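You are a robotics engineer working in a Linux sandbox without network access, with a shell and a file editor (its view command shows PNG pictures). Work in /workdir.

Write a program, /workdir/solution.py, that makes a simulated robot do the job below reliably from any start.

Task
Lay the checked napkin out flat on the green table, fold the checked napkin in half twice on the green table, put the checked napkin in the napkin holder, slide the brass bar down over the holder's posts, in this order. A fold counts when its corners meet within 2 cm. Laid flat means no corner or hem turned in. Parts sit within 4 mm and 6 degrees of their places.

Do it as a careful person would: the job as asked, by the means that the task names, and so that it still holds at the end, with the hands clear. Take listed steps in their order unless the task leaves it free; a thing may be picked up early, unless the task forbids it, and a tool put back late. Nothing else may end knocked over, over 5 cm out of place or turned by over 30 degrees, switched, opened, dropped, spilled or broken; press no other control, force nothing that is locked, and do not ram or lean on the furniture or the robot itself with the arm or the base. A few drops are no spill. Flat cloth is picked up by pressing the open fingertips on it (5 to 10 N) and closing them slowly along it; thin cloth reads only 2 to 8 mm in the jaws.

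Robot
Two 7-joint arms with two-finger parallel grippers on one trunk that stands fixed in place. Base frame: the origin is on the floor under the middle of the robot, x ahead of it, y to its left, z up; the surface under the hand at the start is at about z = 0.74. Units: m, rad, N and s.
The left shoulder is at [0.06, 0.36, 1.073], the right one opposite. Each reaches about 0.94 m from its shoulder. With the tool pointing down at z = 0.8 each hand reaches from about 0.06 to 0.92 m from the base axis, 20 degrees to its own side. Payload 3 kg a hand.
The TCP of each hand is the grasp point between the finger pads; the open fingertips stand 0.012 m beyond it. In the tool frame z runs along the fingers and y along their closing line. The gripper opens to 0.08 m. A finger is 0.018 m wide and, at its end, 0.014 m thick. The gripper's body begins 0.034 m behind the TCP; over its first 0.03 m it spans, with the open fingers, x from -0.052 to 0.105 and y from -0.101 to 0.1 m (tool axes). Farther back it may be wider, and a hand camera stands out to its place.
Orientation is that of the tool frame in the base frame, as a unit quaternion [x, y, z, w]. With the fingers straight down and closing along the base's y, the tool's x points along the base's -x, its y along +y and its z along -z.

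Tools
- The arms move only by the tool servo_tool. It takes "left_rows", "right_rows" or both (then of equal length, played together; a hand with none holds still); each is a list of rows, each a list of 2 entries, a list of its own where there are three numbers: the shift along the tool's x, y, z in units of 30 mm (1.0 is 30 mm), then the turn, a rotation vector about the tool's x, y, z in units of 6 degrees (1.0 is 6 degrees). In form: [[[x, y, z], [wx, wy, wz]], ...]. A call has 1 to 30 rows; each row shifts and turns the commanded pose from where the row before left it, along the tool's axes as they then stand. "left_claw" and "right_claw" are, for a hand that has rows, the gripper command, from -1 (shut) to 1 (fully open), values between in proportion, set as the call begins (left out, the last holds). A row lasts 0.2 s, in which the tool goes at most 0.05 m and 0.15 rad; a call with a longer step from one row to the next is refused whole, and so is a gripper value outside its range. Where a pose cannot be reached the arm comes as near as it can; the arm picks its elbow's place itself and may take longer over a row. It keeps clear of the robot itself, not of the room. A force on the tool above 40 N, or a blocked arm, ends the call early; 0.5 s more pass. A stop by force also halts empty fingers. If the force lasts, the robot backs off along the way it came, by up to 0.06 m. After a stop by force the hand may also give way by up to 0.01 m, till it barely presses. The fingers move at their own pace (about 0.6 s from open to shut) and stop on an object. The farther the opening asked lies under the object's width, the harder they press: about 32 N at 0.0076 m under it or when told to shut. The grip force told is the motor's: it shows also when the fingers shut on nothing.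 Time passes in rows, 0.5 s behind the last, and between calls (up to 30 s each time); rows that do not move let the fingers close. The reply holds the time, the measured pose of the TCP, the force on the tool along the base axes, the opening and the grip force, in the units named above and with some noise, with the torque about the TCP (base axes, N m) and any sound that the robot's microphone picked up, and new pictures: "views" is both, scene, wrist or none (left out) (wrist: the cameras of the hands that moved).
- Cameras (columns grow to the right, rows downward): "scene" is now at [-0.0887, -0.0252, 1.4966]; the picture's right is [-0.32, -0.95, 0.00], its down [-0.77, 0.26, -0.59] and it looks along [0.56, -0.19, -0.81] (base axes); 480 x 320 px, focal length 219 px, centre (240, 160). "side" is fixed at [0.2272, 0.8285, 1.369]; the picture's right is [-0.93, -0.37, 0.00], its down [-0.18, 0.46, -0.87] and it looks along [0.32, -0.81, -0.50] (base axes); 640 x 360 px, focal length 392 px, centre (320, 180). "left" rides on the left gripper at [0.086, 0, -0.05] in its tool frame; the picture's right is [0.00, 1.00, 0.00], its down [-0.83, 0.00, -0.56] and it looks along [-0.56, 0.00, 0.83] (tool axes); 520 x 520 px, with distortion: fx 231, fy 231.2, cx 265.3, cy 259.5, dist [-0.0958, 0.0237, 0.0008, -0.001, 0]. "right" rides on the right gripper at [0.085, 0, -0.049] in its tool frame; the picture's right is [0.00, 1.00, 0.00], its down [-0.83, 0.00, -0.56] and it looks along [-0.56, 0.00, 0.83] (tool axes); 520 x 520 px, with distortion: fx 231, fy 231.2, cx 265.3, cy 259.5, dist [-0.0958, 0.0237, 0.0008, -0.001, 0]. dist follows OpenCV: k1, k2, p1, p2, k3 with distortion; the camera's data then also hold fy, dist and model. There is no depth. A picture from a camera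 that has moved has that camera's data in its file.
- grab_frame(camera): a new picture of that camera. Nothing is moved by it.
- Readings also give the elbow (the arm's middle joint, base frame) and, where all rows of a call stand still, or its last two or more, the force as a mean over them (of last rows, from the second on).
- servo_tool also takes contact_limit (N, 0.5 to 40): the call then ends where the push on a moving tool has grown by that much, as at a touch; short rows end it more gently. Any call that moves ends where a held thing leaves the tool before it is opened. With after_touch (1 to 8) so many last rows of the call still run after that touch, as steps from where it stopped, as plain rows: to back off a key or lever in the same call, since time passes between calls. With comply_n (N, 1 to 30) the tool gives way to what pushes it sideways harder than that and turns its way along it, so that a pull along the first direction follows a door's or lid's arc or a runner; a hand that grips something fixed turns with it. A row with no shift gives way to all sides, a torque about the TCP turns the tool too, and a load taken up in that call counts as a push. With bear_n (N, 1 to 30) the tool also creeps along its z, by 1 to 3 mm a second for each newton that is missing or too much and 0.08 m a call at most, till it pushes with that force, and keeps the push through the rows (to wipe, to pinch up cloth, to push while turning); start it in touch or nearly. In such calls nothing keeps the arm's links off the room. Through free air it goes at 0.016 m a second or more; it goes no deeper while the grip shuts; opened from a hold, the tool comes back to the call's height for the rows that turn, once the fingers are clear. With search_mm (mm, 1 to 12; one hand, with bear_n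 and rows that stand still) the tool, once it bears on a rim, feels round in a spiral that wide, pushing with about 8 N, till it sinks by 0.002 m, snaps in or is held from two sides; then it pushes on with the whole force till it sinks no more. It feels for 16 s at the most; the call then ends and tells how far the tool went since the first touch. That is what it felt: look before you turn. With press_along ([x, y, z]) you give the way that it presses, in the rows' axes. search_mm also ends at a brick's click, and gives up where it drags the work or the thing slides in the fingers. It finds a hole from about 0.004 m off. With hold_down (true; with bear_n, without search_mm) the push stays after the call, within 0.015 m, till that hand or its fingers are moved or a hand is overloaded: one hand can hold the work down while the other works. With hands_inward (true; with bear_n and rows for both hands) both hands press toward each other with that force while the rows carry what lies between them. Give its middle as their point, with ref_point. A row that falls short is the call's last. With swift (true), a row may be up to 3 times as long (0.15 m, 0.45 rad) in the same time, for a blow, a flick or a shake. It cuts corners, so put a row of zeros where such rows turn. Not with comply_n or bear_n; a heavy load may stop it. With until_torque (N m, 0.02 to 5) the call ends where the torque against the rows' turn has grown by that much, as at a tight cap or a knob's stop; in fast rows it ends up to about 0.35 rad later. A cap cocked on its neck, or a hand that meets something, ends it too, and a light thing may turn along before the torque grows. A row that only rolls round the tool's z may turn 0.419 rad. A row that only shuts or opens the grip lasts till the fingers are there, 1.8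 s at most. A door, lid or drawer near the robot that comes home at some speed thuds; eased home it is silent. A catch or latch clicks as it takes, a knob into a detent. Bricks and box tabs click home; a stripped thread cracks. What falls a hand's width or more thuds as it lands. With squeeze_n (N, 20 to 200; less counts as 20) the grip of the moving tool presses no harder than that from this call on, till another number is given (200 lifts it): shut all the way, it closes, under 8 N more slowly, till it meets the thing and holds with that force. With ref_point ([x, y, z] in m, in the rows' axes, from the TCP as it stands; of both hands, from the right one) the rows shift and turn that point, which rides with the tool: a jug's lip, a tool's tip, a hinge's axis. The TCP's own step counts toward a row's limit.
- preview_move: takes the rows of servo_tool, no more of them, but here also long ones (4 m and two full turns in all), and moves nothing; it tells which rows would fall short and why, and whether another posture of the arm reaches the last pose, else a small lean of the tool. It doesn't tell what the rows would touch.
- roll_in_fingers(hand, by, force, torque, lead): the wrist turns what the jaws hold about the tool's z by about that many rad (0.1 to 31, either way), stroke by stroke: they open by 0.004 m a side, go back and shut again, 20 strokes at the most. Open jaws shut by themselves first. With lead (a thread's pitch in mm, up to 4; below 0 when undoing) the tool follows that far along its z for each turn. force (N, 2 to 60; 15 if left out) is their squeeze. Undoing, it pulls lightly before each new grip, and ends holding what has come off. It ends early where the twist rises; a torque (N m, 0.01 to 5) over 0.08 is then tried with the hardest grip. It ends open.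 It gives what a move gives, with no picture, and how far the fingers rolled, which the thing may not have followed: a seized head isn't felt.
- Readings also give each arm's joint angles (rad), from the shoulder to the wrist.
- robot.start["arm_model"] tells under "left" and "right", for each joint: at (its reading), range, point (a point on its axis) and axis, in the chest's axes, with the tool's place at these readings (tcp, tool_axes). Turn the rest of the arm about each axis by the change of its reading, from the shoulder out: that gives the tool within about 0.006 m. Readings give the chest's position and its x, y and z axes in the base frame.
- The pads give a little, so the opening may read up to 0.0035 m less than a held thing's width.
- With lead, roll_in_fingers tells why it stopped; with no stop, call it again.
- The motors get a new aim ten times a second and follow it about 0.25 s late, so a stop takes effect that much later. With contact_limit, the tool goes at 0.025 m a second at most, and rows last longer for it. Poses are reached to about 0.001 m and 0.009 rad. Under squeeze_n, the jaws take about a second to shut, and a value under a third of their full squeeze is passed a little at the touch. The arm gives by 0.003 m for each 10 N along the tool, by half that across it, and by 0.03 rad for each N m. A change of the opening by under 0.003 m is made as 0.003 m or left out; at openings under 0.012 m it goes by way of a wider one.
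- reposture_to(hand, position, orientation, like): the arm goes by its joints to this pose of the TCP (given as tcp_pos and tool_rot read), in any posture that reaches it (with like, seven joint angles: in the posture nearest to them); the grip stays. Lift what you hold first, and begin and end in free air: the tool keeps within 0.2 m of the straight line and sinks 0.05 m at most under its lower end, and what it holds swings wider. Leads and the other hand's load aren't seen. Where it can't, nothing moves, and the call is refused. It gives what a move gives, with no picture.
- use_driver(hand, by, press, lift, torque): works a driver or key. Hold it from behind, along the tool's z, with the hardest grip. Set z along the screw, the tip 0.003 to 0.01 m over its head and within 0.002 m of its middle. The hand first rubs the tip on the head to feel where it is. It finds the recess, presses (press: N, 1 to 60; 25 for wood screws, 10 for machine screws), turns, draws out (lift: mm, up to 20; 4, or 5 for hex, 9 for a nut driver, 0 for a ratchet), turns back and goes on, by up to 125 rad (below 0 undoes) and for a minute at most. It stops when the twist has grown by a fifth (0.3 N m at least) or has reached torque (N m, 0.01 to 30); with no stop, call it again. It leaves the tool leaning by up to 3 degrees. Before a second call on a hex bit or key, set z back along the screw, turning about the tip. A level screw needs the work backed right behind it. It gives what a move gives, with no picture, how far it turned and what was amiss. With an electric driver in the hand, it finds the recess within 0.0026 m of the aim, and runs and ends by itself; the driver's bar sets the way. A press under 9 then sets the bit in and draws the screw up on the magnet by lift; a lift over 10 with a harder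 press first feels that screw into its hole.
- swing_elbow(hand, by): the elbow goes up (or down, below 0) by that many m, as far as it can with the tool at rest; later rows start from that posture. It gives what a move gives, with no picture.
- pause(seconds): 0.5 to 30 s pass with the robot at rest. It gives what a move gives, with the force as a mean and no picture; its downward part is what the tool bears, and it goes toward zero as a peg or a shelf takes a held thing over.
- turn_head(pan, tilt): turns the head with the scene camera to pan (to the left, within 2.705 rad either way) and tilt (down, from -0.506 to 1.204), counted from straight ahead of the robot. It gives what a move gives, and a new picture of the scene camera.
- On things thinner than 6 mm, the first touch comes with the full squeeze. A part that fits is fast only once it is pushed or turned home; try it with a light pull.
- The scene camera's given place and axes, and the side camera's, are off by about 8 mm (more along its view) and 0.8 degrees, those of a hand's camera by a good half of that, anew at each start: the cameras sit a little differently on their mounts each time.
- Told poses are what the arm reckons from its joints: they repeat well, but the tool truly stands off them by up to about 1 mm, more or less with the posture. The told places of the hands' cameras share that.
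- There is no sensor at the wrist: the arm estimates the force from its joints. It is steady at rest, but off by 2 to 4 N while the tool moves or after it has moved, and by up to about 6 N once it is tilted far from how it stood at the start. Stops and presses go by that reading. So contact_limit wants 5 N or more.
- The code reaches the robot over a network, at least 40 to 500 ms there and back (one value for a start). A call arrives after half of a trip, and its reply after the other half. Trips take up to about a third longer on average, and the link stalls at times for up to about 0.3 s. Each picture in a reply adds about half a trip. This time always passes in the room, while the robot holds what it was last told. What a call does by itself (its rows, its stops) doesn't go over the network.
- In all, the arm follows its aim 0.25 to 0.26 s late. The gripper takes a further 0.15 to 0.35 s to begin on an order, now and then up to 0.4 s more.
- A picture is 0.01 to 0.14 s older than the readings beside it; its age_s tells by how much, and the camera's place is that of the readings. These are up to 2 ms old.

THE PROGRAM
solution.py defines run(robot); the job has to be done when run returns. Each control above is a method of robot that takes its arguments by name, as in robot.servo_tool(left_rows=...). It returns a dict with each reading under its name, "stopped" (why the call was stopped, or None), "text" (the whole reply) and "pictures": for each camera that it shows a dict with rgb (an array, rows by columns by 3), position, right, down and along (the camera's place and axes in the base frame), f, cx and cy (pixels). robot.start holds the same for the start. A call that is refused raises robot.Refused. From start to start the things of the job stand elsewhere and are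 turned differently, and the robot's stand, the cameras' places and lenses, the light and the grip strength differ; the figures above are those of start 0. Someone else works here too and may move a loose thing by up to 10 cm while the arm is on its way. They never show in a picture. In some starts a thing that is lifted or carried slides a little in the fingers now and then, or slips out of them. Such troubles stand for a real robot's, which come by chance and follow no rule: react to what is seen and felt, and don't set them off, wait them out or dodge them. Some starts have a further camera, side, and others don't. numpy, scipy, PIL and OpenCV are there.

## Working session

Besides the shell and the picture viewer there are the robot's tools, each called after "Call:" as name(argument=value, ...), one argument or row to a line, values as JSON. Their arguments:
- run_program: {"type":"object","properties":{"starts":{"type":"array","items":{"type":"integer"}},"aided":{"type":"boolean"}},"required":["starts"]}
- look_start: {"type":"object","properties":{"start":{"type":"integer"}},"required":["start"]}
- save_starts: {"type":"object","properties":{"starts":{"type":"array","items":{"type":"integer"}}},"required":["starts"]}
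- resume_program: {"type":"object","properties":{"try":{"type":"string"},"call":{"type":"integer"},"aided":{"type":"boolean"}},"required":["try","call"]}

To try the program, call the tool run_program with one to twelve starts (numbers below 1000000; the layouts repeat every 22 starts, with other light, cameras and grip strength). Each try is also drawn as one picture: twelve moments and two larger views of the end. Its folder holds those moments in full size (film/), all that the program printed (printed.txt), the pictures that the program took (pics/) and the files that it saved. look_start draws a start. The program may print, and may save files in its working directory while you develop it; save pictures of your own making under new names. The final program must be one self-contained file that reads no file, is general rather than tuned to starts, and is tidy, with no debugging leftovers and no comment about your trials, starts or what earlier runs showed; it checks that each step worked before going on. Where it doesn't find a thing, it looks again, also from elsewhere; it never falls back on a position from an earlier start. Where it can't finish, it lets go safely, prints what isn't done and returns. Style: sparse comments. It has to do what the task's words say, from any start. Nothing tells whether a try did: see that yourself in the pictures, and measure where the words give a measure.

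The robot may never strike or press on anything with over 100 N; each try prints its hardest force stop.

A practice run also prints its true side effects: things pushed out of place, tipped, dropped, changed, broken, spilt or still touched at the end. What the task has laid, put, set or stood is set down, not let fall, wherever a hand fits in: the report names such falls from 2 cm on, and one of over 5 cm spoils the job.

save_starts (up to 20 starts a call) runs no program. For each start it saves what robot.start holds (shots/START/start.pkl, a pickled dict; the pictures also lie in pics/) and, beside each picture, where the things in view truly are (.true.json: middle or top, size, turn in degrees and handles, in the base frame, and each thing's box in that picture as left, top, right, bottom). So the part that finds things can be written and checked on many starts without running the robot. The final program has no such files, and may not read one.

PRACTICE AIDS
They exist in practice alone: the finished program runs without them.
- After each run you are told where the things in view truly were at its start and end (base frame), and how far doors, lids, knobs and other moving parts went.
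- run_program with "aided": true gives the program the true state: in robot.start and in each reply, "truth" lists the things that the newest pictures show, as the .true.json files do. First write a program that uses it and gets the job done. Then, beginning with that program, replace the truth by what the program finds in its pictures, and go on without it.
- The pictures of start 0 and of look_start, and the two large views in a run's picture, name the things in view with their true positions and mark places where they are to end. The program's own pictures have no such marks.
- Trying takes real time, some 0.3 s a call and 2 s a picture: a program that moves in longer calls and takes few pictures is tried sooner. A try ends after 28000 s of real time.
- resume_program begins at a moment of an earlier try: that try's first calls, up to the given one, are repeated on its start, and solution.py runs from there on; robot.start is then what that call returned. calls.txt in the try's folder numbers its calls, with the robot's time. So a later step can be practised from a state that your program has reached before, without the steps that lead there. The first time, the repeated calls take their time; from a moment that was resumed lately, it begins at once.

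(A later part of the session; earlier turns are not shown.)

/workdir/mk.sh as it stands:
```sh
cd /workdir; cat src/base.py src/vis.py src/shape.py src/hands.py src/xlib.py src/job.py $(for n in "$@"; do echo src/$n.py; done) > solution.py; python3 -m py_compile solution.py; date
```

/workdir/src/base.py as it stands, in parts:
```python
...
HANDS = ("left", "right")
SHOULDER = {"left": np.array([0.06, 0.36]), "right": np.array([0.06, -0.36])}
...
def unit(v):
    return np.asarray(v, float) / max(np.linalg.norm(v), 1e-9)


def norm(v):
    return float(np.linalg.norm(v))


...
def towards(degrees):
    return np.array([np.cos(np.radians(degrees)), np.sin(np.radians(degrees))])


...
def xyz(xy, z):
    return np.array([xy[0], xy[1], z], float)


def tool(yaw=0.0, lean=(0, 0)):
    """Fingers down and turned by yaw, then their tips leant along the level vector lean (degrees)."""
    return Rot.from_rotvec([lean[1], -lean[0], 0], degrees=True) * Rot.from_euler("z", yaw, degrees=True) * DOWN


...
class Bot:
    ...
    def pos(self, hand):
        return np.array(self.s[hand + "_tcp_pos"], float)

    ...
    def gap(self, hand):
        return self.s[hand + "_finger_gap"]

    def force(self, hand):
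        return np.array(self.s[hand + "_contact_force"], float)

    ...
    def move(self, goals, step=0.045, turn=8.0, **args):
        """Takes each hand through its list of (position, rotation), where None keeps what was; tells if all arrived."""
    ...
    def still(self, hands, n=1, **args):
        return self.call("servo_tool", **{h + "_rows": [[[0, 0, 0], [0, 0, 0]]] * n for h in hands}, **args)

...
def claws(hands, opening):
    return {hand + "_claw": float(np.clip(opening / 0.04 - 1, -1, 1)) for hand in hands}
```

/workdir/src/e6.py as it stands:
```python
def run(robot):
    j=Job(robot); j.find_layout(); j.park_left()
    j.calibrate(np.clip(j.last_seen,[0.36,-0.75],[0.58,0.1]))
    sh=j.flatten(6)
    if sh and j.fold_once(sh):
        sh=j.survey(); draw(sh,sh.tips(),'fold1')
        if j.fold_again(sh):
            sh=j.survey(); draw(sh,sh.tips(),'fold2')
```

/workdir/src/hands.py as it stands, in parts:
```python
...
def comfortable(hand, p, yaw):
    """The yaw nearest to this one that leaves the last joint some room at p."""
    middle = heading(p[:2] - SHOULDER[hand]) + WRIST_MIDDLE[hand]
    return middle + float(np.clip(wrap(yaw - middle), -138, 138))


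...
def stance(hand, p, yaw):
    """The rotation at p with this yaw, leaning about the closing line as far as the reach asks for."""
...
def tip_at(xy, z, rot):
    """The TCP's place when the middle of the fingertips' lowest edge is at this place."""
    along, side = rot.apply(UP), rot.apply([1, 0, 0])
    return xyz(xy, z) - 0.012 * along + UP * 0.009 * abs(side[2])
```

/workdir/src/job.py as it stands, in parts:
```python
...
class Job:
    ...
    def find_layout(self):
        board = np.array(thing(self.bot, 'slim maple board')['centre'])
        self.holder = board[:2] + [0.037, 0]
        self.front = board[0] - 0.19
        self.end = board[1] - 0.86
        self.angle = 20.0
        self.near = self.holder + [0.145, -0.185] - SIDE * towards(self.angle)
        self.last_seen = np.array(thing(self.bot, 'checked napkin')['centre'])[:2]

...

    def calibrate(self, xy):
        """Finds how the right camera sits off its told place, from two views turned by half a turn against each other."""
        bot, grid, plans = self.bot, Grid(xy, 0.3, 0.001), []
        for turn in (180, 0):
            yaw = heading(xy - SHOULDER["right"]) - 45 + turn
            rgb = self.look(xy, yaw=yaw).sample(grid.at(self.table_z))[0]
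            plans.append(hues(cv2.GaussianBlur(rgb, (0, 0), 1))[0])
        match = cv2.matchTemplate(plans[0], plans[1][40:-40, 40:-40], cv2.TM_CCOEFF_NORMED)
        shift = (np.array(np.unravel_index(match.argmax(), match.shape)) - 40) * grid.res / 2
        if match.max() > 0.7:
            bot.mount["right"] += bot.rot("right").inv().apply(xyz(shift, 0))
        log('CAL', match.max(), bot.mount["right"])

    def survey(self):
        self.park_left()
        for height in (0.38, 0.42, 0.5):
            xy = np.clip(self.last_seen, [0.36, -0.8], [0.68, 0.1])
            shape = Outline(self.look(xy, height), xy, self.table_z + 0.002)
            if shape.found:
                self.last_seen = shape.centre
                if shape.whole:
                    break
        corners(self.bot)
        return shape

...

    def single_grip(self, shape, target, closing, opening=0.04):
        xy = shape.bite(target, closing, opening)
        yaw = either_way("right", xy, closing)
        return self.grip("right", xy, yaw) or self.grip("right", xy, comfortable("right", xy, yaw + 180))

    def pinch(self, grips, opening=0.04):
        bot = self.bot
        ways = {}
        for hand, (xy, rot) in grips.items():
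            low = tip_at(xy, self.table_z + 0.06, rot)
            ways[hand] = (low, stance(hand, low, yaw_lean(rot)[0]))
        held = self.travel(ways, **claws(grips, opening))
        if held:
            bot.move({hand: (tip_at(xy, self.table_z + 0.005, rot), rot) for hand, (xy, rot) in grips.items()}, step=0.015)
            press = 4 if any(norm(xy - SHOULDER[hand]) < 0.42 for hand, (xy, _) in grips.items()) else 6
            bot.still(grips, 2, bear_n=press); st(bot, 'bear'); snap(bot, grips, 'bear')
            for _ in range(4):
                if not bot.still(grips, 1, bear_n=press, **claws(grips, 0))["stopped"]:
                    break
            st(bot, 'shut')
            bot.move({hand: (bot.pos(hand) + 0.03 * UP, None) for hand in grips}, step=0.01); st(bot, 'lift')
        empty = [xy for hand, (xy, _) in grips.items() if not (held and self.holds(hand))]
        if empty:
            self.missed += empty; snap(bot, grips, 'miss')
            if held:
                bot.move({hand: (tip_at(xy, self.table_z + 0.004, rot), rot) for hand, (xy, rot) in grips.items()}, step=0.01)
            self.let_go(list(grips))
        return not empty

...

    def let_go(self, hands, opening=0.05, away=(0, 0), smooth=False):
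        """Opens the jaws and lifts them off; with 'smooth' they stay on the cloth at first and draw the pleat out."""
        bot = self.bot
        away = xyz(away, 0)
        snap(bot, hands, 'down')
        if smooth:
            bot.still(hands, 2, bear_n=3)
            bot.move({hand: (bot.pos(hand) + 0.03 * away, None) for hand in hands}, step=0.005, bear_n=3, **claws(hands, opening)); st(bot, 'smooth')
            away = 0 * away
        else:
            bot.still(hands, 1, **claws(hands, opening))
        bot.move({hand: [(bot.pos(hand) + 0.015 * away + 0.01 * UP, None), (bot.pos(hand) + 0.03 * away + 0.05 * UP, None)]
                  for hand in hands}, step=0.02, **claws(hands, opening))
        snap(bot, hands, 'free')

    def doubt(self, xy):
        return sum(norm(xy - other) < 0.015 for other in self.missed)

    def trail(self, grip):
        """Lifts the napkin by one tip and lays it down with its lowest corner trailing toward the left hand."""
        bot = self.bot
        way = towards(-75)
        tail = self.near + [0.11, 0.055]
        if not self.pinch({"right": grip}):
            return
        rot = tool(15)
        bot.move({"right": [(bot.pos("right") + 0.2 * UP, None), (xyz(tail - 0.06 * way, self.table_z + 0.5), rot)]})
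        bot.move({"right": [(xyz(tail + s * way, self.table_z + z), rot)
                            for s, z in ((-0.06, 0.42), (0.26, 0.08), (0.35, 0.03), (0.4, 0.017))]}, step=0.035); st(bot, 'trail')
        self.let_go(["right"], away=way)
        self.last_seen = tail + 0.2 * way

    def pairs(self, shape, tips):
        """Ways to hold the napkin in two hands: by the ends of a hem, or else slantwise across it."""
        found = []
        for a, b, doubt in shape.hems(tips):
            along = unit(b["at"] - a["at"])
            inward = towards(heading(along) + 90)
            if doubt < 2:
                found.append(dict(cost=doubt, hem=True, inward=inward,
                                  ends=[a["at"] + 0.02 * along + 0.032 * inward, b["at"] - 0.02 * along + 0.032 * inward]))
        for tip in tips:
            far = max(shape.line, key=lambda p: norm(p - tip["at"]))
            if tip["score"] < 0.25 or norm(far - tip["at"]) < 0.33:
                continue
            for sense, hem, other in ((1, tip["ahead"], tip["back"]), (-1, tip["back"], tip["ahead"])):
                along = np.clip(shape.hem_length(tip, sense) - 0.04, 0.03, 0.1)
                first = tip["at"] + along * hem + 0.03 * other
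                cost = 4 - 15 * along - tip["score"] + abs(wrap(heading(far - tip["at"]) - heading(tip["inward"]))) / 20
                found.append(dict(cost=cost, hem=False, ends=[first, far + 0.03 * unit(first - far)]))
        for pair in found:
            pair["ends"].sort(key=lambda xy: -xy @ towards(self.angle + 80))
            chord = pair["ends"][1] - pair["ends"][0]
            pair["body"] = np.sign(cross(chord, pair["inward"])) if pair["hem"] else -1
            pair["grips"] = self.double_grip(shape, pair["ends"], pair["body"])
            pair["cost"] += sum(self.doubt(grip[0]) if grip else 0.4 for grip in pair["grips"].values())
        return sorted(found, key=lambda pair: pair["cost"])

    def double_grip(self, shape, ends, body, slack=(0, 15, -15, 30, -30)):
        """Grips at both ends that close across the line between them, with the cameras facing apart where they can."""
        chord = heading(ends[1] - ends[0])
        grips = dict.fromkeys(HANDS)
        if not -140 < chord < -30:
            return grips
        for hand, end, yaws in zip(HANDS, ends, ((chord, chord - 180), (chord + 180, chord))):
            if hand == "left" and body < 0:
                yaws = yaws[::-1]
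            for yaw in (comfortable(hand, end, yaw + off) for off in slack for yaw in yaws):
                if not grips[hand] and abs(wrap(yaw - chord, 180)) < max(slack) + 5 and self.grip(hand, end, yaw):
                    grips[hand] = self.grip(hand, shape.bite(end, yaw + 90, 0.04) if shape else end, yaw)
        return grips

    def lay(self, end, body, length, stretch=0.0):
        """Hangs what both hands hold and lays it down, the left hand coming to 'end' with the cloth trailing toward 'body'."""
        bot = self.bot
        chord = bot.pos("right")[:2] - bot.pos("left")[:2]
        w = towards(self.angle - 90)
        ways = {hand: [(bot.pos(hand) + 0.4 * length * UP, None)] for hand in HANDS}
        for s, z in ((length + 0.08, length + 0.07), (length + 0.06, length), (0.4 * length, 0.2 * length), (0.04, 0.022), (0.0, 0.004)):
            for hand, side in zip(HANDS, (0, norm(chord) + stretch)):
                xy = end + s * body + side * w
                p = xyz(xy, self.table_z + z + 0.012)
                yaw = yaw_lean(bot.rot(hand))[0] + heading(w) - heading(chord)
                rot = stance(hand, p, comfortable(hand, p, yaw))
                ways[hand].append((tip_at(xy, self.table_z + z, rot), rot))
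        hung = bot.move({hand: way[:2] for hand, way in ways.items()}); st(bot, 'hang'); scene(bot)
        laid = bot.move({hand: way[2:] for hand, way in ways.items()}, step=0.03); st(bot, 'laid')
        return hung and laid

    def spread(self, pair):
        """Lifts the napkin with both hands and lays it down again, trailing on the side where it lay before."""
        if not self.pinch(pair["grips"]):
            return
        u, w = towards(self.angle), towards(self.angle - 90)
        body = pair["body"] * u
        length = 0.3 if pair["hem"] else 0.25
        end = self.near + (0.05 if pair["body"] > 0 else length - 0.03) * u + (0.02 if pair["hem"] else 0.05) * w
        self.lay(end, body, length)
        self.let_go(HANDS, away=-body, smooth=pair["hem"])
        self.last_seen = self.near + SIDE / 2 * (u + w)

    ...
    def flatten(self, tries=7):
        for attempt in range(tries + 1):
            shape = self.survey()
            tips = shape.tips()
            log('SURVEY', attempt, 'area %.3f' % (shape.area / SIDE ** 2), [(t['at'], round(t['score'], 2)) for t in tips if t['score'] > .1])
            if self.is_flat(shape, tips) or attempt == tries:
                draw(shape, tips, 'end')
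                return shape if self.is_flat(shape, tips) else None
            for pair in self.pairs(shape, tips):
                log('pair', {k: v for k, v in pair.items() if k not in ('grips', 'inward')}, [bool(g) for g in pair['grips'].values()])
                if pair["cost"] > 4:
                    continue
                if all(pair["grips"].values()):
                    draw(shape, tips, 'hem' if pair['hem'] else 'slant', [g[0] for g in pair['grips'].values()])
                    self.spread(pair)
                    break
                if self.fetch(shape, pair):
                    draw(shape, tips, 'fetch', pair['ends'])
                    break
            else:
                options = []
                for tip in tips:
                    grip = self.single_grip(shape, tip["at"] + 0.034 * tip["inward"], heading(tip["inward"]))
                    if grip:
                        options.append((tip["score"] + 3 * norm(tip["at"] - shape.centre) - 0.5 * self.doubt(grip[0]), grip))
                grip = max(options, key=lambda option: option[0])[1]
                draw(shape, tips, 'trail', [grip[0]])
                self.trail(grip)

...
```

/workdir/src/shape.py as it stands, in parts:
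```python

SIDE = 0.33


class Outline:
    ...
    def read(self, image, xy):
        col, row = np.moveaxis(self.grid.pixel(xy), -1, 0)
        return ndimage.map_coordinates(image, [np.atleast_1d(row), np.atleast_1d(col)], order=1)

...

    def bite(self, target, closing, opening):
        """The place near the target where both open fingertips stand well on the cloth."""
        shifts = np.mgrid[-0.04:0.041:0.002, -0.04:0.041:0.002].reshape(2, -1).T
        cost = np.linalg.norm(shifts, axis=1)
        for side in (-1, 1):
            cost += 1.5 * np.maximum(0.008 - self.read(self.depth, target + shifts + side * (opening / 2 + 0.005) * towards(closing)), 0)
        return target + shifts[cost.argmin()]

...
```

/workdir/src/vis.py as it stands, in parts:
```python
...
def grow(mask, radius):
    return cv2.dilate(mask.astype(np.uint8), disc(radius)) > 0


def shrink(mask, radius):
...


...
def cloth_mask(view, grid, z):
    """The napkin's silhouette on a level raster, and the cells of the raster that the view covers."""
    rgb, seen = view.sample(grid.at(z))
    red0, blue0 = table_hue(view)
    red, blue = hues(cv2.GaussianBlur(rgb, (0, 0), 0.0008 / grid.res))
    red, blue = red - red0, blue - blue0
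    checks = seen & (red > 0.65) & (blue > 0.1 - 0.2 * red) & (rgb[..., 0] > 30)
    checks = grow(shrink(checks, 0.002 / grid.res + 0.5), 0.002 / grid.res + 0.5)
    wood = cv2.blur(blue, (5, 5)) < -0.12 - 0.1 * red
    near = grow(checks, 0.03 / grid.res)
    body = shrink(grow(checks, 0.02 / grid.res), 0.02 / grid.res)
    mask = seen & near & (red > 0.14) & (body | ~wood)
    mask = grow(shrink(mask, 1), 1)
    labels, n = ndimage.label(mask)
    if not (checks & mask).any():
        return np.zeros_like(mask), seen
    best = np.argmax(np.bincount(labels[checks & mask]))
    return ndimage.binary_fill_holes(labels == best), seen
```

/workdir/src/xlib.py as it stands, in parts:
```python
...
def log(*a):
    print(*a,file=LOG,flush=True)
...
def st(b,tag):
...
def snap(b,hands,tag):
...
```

View /workdir/v/a.png

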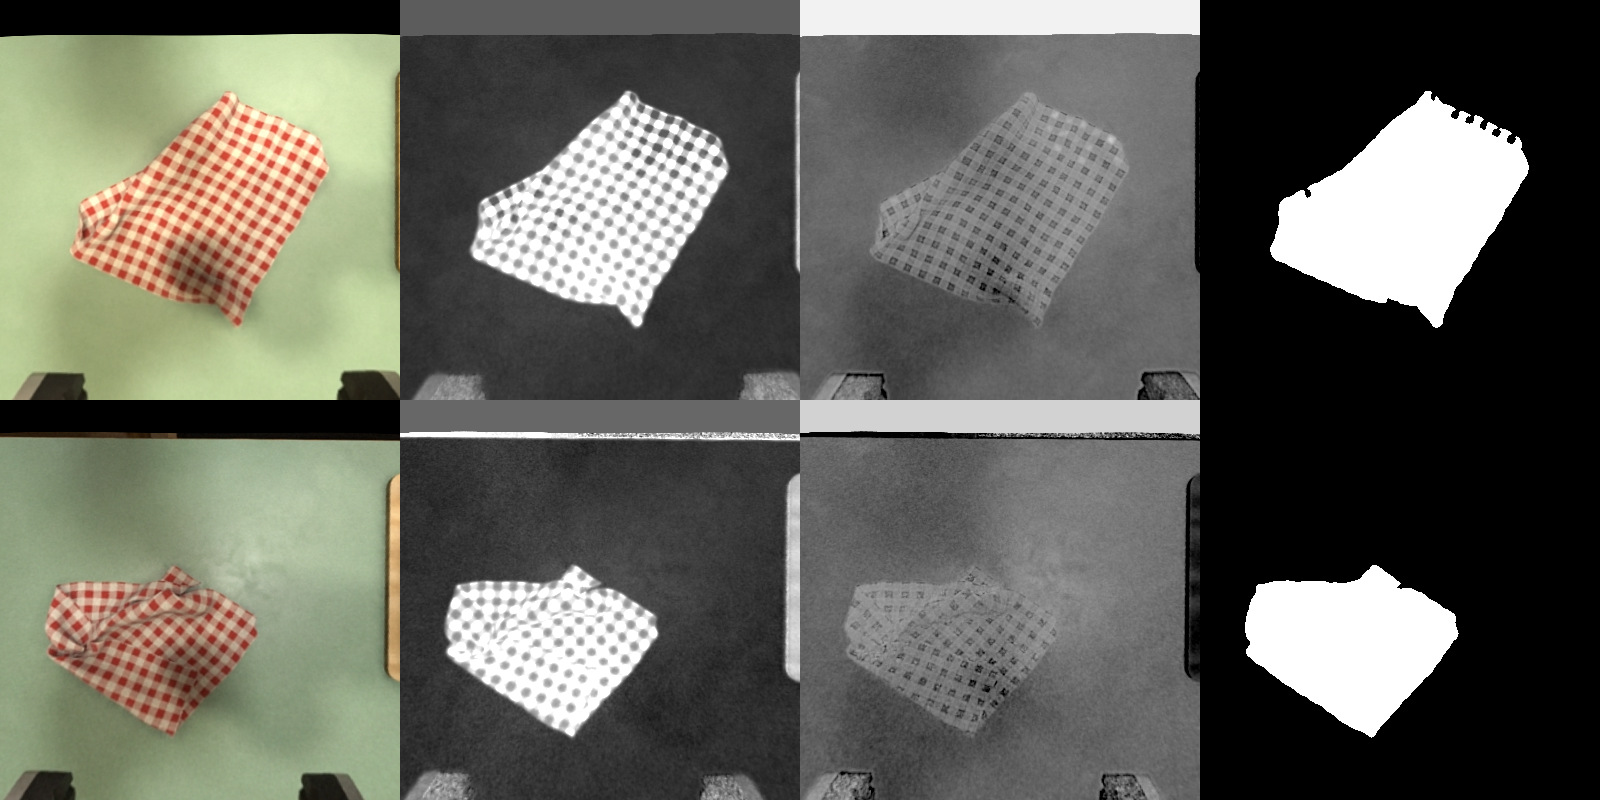

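```bash
cd /workdir; python3 - <<'E'
s=open('src/vis.py').read()
s=s.replace("mask = seen & near & (red > 0.14) & (body | ~wood)","mask = seen & near & ((red > 0.14) | (body & (rgb[..., 0] > 245))) & (body | ~wood)")
s=s.replace("    mask = grow(shrink(mask, 1), 1)\n","    mask = shrink(grow(shrink(mask, 1), 4), 3)\n")
open('src/vis.py','w').write(s)

s=open('src/shape.py').read()
s=s.replace("SIDE = 0.33\n","SIDE = 0.33\nBITE = 0.06\n")
s=s.replace("def bite(self, target, closing, opening):","def bite(self, target, closing):").replace("(opening / 2 + 0.005)","(BITE / 2 + 0.005)")
open('src/shape.py','w').write(s)

s=open('src/job.py').read()
s=s.replace("[0.145, -0.185] - SIDE","[0.135, -0.2] - SIDE")
s=s.replace("def single_grip(self, shape, target, closing, opening=0.04):","def single_grip(self, shape, target, closing):").replace("shape.bite(target, closing, opening)","shape.bite(target, closing)").replace("yaw + 90, 0.04)","yaw + 90)")
s=s.replace("def pinch(self, grips, opening=0.04):","def pinch(self, grips, opening=BITE, press=8):")
a=s.index("            bot.move({hand: (tip_at(xy, self.table_z + 0.005"); b=s.index("            st(bot, 'shut')")
s=s[:a]+'''            bot.move({hand: (tip_at(xy, self.table_z + 0.004, rot), rot) for hand, (xy, rot) in grips.items()}, step=0.015)
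            for _ in range(3):
                bot.still(grips, 4, bear_n=press)
                if all(bot.force(hand)[2] > press - 3 for hand in grips):
                    break
            st(bot, 'bear'); snap(bot, grips, 'bear')
            for _ in range(4):
                if not bot.still(grips, 1, bear_n=press, **claws(grips, 0))["stopped"] and all(bot.gap(hand) < 0.012 for hand in grips):
                    break
                log('   again')
'''+s[b:]
s=s.replace("def let_go(self, hands, opening=0.05,","def let_go(self, hands, opening=0.07,")
s=s.replace("bot.still(hands, 2, bear_n=3)","bot.still(hands, 3, bear_n=4)").replace("0.03 * away, None) for hand in hands}, step=0.005, bear_n=3","0.04 * away, None) for hand in hands}, step=0.007, bear_n=4")
s=s.replace('way = towards(-75)\n        tail = self.near + [0.11, 0.055]','way = towards(-65)\n        tail = self.holder + [-0.1, -0.235]').replace("rot = tool(15)","rot = tool(25)")
s=s.replace("xyz(tail - 0.06 * way, self.table_z + 0.5)","xyz(tail - 0.12 * way, self.table_z + 0.47)").replace("((-0.06, 0.42), (0.26, 0.08), (0.35, 0.03), (0.4, 0.017))","((0.01, 0.37), (0.26, 0.09), (0.35, 0.03), (0.39, 0.017))")
s=s.replace("0.02 * along + 0.032 * inward","0.022 * along + 0.043 * inward")
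s=s.replace('tip["at"] + 0.034 * tip["inward"]','tip["at"] + 0.045 * tip["inward"]')
s=s.replace('''            if doubt < 2:
''','''            if doubt < (4 if shape.area > 0.75 * SIDE ** 2 else 2):
''')
s=s.replace('''                rot = stance(hand, p, comfortable(hand, p, yaw))
                ways[hand].append''','''                yaw = comfortable(hand, p, yaw)
                rot = stance(hand, p, yaw)
                if hand == "left" and p[0] < 0.42 and z > 0.1:
                    rot = tool(yaw, 35 * w)
                ways[hand].append''')
s=s.replace("((length + 0.08, length + 0.07), (length + 0.06, length), (0.4 * length, 0.2 * length), (0.04, 0.022), (0.0, 0.004))","((length + 0.09, length + 0.02), (length - 0.01, length - 0.06), (0.35 * length, 0.2 * length), (0.04, 0.022), (0.0, 0.004))")
s=s.replace("length = 0.3 if pair[\"hem\"] else 0.25","length = 0.29 if pair[\"hem\"] else 0.25")
s=s.replace("(0.05 if pair[\"body\"] > 0 else length - 0.03)","(0.05 if pair[\"body\"] > 0 else length + 0.01)")
s=s.replace('''        self.let_go(HANDS, away=-body, smooth=pair["hem"])
''','''        self.let_go(HANDS, away=-body, smooth=pair["hem"])
''')
s=s.replace('''        snap(bot, hands, 'free')
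''','''        snap(bot, hands, 'free')
        if len(hands) == 2:
            bot.move({"left": (bot.pos("left") + [0.04, 0.06, 0.07], None), "right": (bot.pos("right") + [0.02, -0.03, 0.07], None)})
''')
s=s.replace("for height in (0.38, 0.42, 0.5):\n            xy = np.clip(self.last_seen, [0.36, -0.8], [0.68, 0.1])","for height in (0.38, 0.42, 0.5):\n            xy = self.overhead(self.last_seen)")
s=s.replace('''    def calibrate(''','''    def overhead(self, xy, most=0.66):
        """The place nearest to xy over which the right camera can stand."""
        out = xy - SHOULDER["right"]
        return SHOULDER["right"] + unit(out) * np.clip(norm(out), 0.34, most)

    def calibrate(''')
open('src/job.py','w').write(s)
s=open('src/e6.py').read()
s=s.replace("np.clip(j.last_seen,[0.36,-0.75],[0.58,0.1])","j.overhead(j.last_seen,.58)")
open('src/e6.py','w').write(s)
E
sh mk.sh e6
```

```text
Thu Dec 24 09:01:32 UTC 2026
```

Call:
run_program(
  starts=[0,2,3,5,7,9,14,16,18,20],
  aided=true,
)

```text
start 0: the program ran to its end; ended at 201 s after 106 calls; force stops 3, the hardest at 40 N; side effects: none; picture: runs/011_start0/film.png
truly, at the start (base frame, m): checked napkin middle [0.598, -0.769, 0.763], its own corners [[0.69, -0.733, 0.741], [0.639, -0.831, 0.746], [0.643, -0.822, 0.763], [0.462, -0.673, 0.743]], 22% lying open; green table top [0.646, -0.3, 0.74], turned -90.0 degrees; napkin holder top [0.492, -0.02, 0.756], turned -90.0 degrees; brass bar middle [0.327, -0.02, 0.757], turned -90.0 degrees; napkin holder middle [0.492, -0.02, 0.784], turned -90.0 degrees; slim maple board middle [0.455, -0.02, 0.745], turned -90.0 degrees
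truly, at the end (base frame, m): checked napkin middle [0.49, -0.412, 0.749], its own corners [[0.51, -0.572, 0.747], [0.48, -0.515, 0.741], [0.603, -0.214, 0.749], [0.304, -0.326, 0.741]], 57% lying open; green table top [0.646, -0.3, 0.74], turned -90.0 degrees; napkin holder top [0.492, -0.02, 0.756], turned -90.0 degrees; brass bar middle [0.327, -0.02, 0.757], turned -90.0 degrees; napkin holder middle [0.492, -0.02, 0.784], turned -90.0 degrees; slim maple board middle [0.455, -0.02, 0.745], turned -90.0 degrees

start 2: the program ran to its end; ended at 213 s after 99 calls; force stops 0; side effects: none; picture: runs/011_start2/film.png
truly, at the start (base frame, m): checked napkin middle [0.547, -0.731, 0.76], its own corners [[0.65, -0.701, 0.741], [0.567, -0.777, 0.741], [0.573, -0.781, 0.778], [0.492, -0.62, 0.741]], 26% lying open; green table top [0.596, -0.3, 0.74], turned -90.0 degrees; napkin holder top [0.442, -0.02, 0.756], turned -90.0 degrees; brass bar middle [0.277, -0.02, 0.757], turned -90.0 degrees; napkin holder middle [0.442, -0.02, 0.784], turned -90.0 degrees; slim maple board middle [0.405, -0.02, 0.745], turned -90.0 degrees
truly, at the end (base frame, m): checked napkin middle [0.509, -0.379, 0.744], its own corners [[0.426, -0.171, 0.741], [0.392, -0.477, 0.741], [0.689, -0.53, 0.754], [0.483, -0.284, 0.745]], 52% lying open; green table top [0.596, -0.3, 0.74], turned -90.0 degrees; napkin holder top [0.442, -0.02, 0.756], turned -90.0 degrees; brass bar middle [0.277, -0.02, 0.757], turned -90.0 degrees; napkin holder middle [0.442, -0.02, 0.784], turned -90.0 degrees; slim maple board middle [0.405, -0.02, 0.745], turned -90.0 degrees

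start 3: the program ran to its end; ended at 195 s after 97 calls; force stops 0; side effects: none; picture: runs/011_start3/film.png
truly, at the start (base frame, m): checked napkin middle [0.598, -0.76, 0.76], its own corners [[0.698, -0.708, 0.741], [0.639, -0.82, 0.741], [0.624, -0.823, 0.756], [0.471, -0.656, 0.741]], 29% lying open; green table top [0.596, -0.3, 0.74], turned -90.0 degrees; napkin holder top [0.442, -0.02, 0.756], turned -90.0 degrees; brass bar middle [0.277, -0.02, 0.757], turned -90.0 degrees; napkin holder middle [0.442, -0.02, 0.784], turned -90.0 degrees; slim maple board middle [0.405, -0.02, 0.745], turned -90.0 degrees
truly, at the end (base frame, m): checked napkin middle [0.373, -0.451, 0.749], its own corners [[0.25, -0.281, 0.741], [0.275, -0.393, 0.74], [0.37, -0.578, 0.752], [0.53, -0.429, 0.741]], 48% lying open; green table top [0.596, -0.3, 0.74], turned -90.0 degrees; napkin holder top [0.442, -0.02, 0.756], turned -90.0 degrees; brass bar middle [0.277, -0.02, 0.757], turned -90.0 degrees; napkin holder middle [0.442, -0.02, 0.784], turned -90.0 degrees; slim maple board middle [0.405, -0.02, 0.745], turned -90.0 degrees

start 5: the program ran to its end; ended at 223 s after 116 calls; force stops 0; side effects: none; picture: runs/011_start5/film.png
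truly, at the start (base frame, m): checked napkin middle [0.522, -0.798, 0.762], its own corners [[0.618, -0.765, 0.741], [0.561, -0.866, 0.741], [0.542, -0.876, 0.783], [0.425, -0.684, 0.741]], 27% lying open; green table top [0.596, -0.35, 0.74], turned -90.0 degrees; napkin holder top [0.442, -0.07, 0.756], turned -90.0 degrees; brass bar middle [0.277, -0.07, 0.757], turned -90.0 degrees; napkin holder middle [0.442, -0.07, 0.784], turned -90.0 degrees; slim maple board middle [0.405, -0.07, 0.745], turned -90.0 degrees
truly, at the end (base frame, m): checked napkin middle [0.341, -0.527, 0.749], its own corners [[0.426, -0.673, 0.741], [0.397, -0.655, 0.741], [0.287, -0.36, 0.741], [0.35, -0.38, 0.741]], 37% lying open; green table top [0.596, -0.35, 0.74], turned -90.0 degrees; napkin holder top [0.442, -0.07, 0.756], turned -90.0 degrees; brass bar middle [0.277, -0.07, 0.757], turned -90.0 degrees; napkin holder middle [0.442, -0.07, 0.784], turned -90.0 degrees; slim maple board middle [0.405, -0.07, 0.745], turned -90.0 degrees

start 7: the program ran to its end; ended at 233 s after 112 calls; force stops 0; side effects: none; picture: runs/011_start7/film.png
truly, at the start (base frame, m): checked napkin middle [0.591, -0.734, 0.761], its own corners [[0.691, -0.693, 0.741], [0.62, -0.771, 0.74], [0.615, -0.762, 0.786], [0.457, -0.628, 0.741]], 29% lying open; green table top [0.596, -0.3, 0.74], turned -90.0 degrees; napkin holder top [0.442, -0.02, 0.756], turned -90.0 degrees; brass bar middle [0.267, 0.074, 0.757], turned -103.0 degrees; napkin holder middle [0.442, -0.02, 0.784], turned -90.0 degrees; slim maple board middle [0.405, -0.02, 0.745], turned -90.0 degrees
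truly, at the end (base frame, m): checked napkin middle [0.51, -0.438, 0.747], its own corners [[0.448, -0.235, 0.743], [0.383, -0.548, 0.741], [0.625, -0.517, 0.741], [0.406, -0.421, 0.753]], 49% lying open; green table top [0.596, -0.3, 0.74], turned -90.0 degrees; napkin holder top [0.442, -0.02, 0.756], turned -90.0 degrees; brass bar middle [0.267, 0.074, 0.757], turned -103.0 degrees; napkin holder middle [0.442, -0.02, 0.784], turned -90.0 degrees; slim maple board middle [0.405, -0.02, 0.745], turned -90.0 degrees

start 9: the program ran to its end; ended at 222 s after 114 calls; force stops 6, the hardest at 40 N; side effects: none; picture: runs/011_start9/film.png
truly, at the start (base frame, m): checked napkin middle [0.631, -0.789, 0.763], its own corners [[0.723, -0.776, 0.747], [0.648, -0.866, 0.741], [0.667, -0.858, 0.761], [0.587, -0.676, 0.741]], 21% lying open; green table top [0.596, -0.35, 0.74], turned -90.0 degrees; napkin holder top [0.442, -0.07, 0.756], turned -90.0 degrees; brass bar middle [0.277, -0.07, 0.757], turned -90.0 degrees; napkin holder middle [0.442, -0.07, 0.784], turned -90.0 degrees; slim maple board middle [0.405, -0.07, 0.745], turned -90.0 degrees
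truly, at the end (base frame, m): checked napkin middle [0.448, -0.574, 0.753], its own corners [[0.495, -0.65, 0.741], [0.5, -0.495, 0.78], [0.49, -0.648, 0.741], [0.3, -0.484, 0.741]], 30% lying open; green table top [0.596, -0.35, 0.74], turned -90.0 degrees; napkin holder top [0.442, -0.07, 0.756], turned -90.0 degrees; brass bar middle [0.277, -0.07, 0.757], turned -90.0 degrees; napkin holder middle [0.442, -0.07, 0.784], turned -90.0 degrees; slim maple board middle [0.405, -0.07, 0.745], turned -90.0 degrees

start 14: the program ran to its end; ended at 206 s after 98 calls; force stops 0; side effects: none; picture: runs/011_start14/film.png
truly, at the start (base frame, m): checked napkin middle [0.552, -0.694, 0.764], its own corners [[0.648, -0.698, 0.741], [0.555, -0.765, 0.742], [0.533, -0.778, 0.76], [0.522, -0.577, 0.741]], 29% lying open; green table top [0.646, -0.3, 0.74], turned -90.0 degrees; napkin holder top [0.492, -0.02, 0.756], turned -90.0 degrees; brass bar middle [0.322, 0.056, 0.757], turned -104.0 degrees; napkin holder middle [0.492, -0.02, 0.784], turned -90.0 degrees; slim maple board middle [0.455, -0.02, 0.745], turned -90.0 degrees
truly, at the end (base frame, m): checked napkin middle [0.624, -0.4, 0.748], its own corners [[0.715, -0.566, 0.742], [0.474, -0.345, 0.747], [0.584, -0.246, 0.745], [0.567, -0.525, 0.741]], 41% lying open; green table top [0.646, -0.3, 0.74], turned -90.0 degrees; napkin holder top [0.492, -0.02, 0.756], turned -90.0 degrees; brass bar middle [0.322, 0.056, 0.757], turned -104.0 degrees; napkin holder middle [0.492, -0.02, 0.784], turned -90.0 degrees; slim maple board middle [0.455, -0.02, 0.745], turned -90.0 degrees

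start 16: the program ran to its end; ended at 180 s after 91 calls; force stops 0; side effects: none; picture: runs/011_start16/film.png
truly, at the start (base frame, m): checked napkin middle [0.564, -0.756, 0.763], its own corners [[0.65, -0.679, 0.748], [0.62, -0.808, 0.742], [0.639, -0.786, 0.76], [0.477, -0.66, 0.741]], 22% lying open; green table top [0.596, -0.35, 0.74], turned -90.0 degrees; napkin holder top [0.442, -0.07, 0.756], turned -90.0 degrees; brass bar middle [0.276, 0.016, 0.757], turned -98.0 degrees; napkin holder middle [0.442, -0.07, 0.784], turned -90.0 degrees; slim maple board middle [0.405, -0.07, 0.745], turned -90.0 degrees
truly, at the end (base frame, m): checked napkin middle [0.459, -0.551, 0.748], its own corners [[0.492, -0.617, 0.744], [0.384, -0.525, 0.741], [0.406, -0.393, 0.741], [0.409, -0.501, 0.758]], 36% lying open; green table top [0.596, -0.35, 0.74], turned -90.0 degrees; napkin holder top [0.442, -0.07, 0.756], turned -90.0 degrees; brass bar middle [0.276, 0.016, 0.757], turned -98.0 degrees; napkin holder middle [0.442, -0.07, 0.784], turned -90.0 degrees; slim maple board middle [0.405, -0.07, 0.745], turned -90.0 degrees

start 18: the program ran to its end; ended at 257 s after 122 calls; force stops 0; side effects: none; picture: runs/011_start18/film.png
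truly, at the start (base frame, m): checked napkin middle [0.545, -0.715, 0.764], its own corners [[0.604, -0.633, 0.741], [0.605, -0.749, 0.742], [0.565, -0.757, 0.748], [0.413, -0.642, 0.741]], 27% lying open; green table top [0.596, -0.3, 0.74], turned -90.0 degrees; napkin holder top [0.442, -0.02, 0.756], turned -90.0 degrees; brass bar middle [0.277, -0.02, 0.757], turned -90.0 degrees; napkin holder middle [0.442, -0.02, 0.784], turned -90.0 degrees; slim maple board middle [0.405, -0.02, 0.745], turned -90.0 degrees
truly, at the end (base frame, m): checked napkin middle [0.468, -0.454, 0.742], its own corners [[0.665, -0.571, 0.741], [0.41, -0.623, 0.74], [0.321, -0.319, 0.745], [0.562, -0.261, 0.75]], 84% lying open; green table top [0.596, -0.3, 0.74], turned -90.0 degrees; napkin holder top [0.442, -0.02, 0.756], turned -90.0 degrees; brass bar middle [0.277, -0.02, 0.757], turned -90.0 degrees; napkin holder middle [0.442, -0.02, 0.784], turned -90.0 degrees; slim maple board middle [0.405, -0.02, 0.745], turned -90.0 degrees

start 20: the program ran to its end; ended at 280 s after 120 calls; force stops 0; side effects: none; picture: runs/011_start20/film.png
truly, at the start (base frame, m): checked napkin middle [0.613, -0.717, 0.764], its own corners [[0.687, -0.67, 0.741], [0.647, -0.777, 0.741], [0.598, -0.821, 0.782], [0.528, -0.636, 0.741]], 23% lying open; green table top [0.646, -0.3, 0.74], turned -90.0 degrees; napkin holder top [0.492, -0.02, 0.756], turned -90.0 degrees; brass bar middle [0.327, -0.02, 0.757], turned -90.0 degrees; napkin holder middle [0.492, -0.02, 0.784], turned -90.0 degrees; slim maple board middle [0.455, -0.02, 0.745], turned -90.0 degrees
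truly, at the end (base frame, m): checked napkin middle [0.567, -0.421, 0.743], its own corners [[0.357, -0.325, 0.741], [0.489, -0.62, 0.741], [0.716, -0.543, 0.741], [0.597, -0.251, 0.741]], 82% lying open; green table top [0.646, -0.3, 0.74], turned -90.0 degrees; napkin holder top [0.492, -0.02, 0.756], turned -90.0 degrees; brass bar middle [0.327, -0.02, 0.757], turned -90.0 degrees; napkin holder middle [0.492, -0.02, 0.784], turned -90.0 degrees; slim maple board middle [0.455, -0.02, 0.745], turned -90.0 degrees
```

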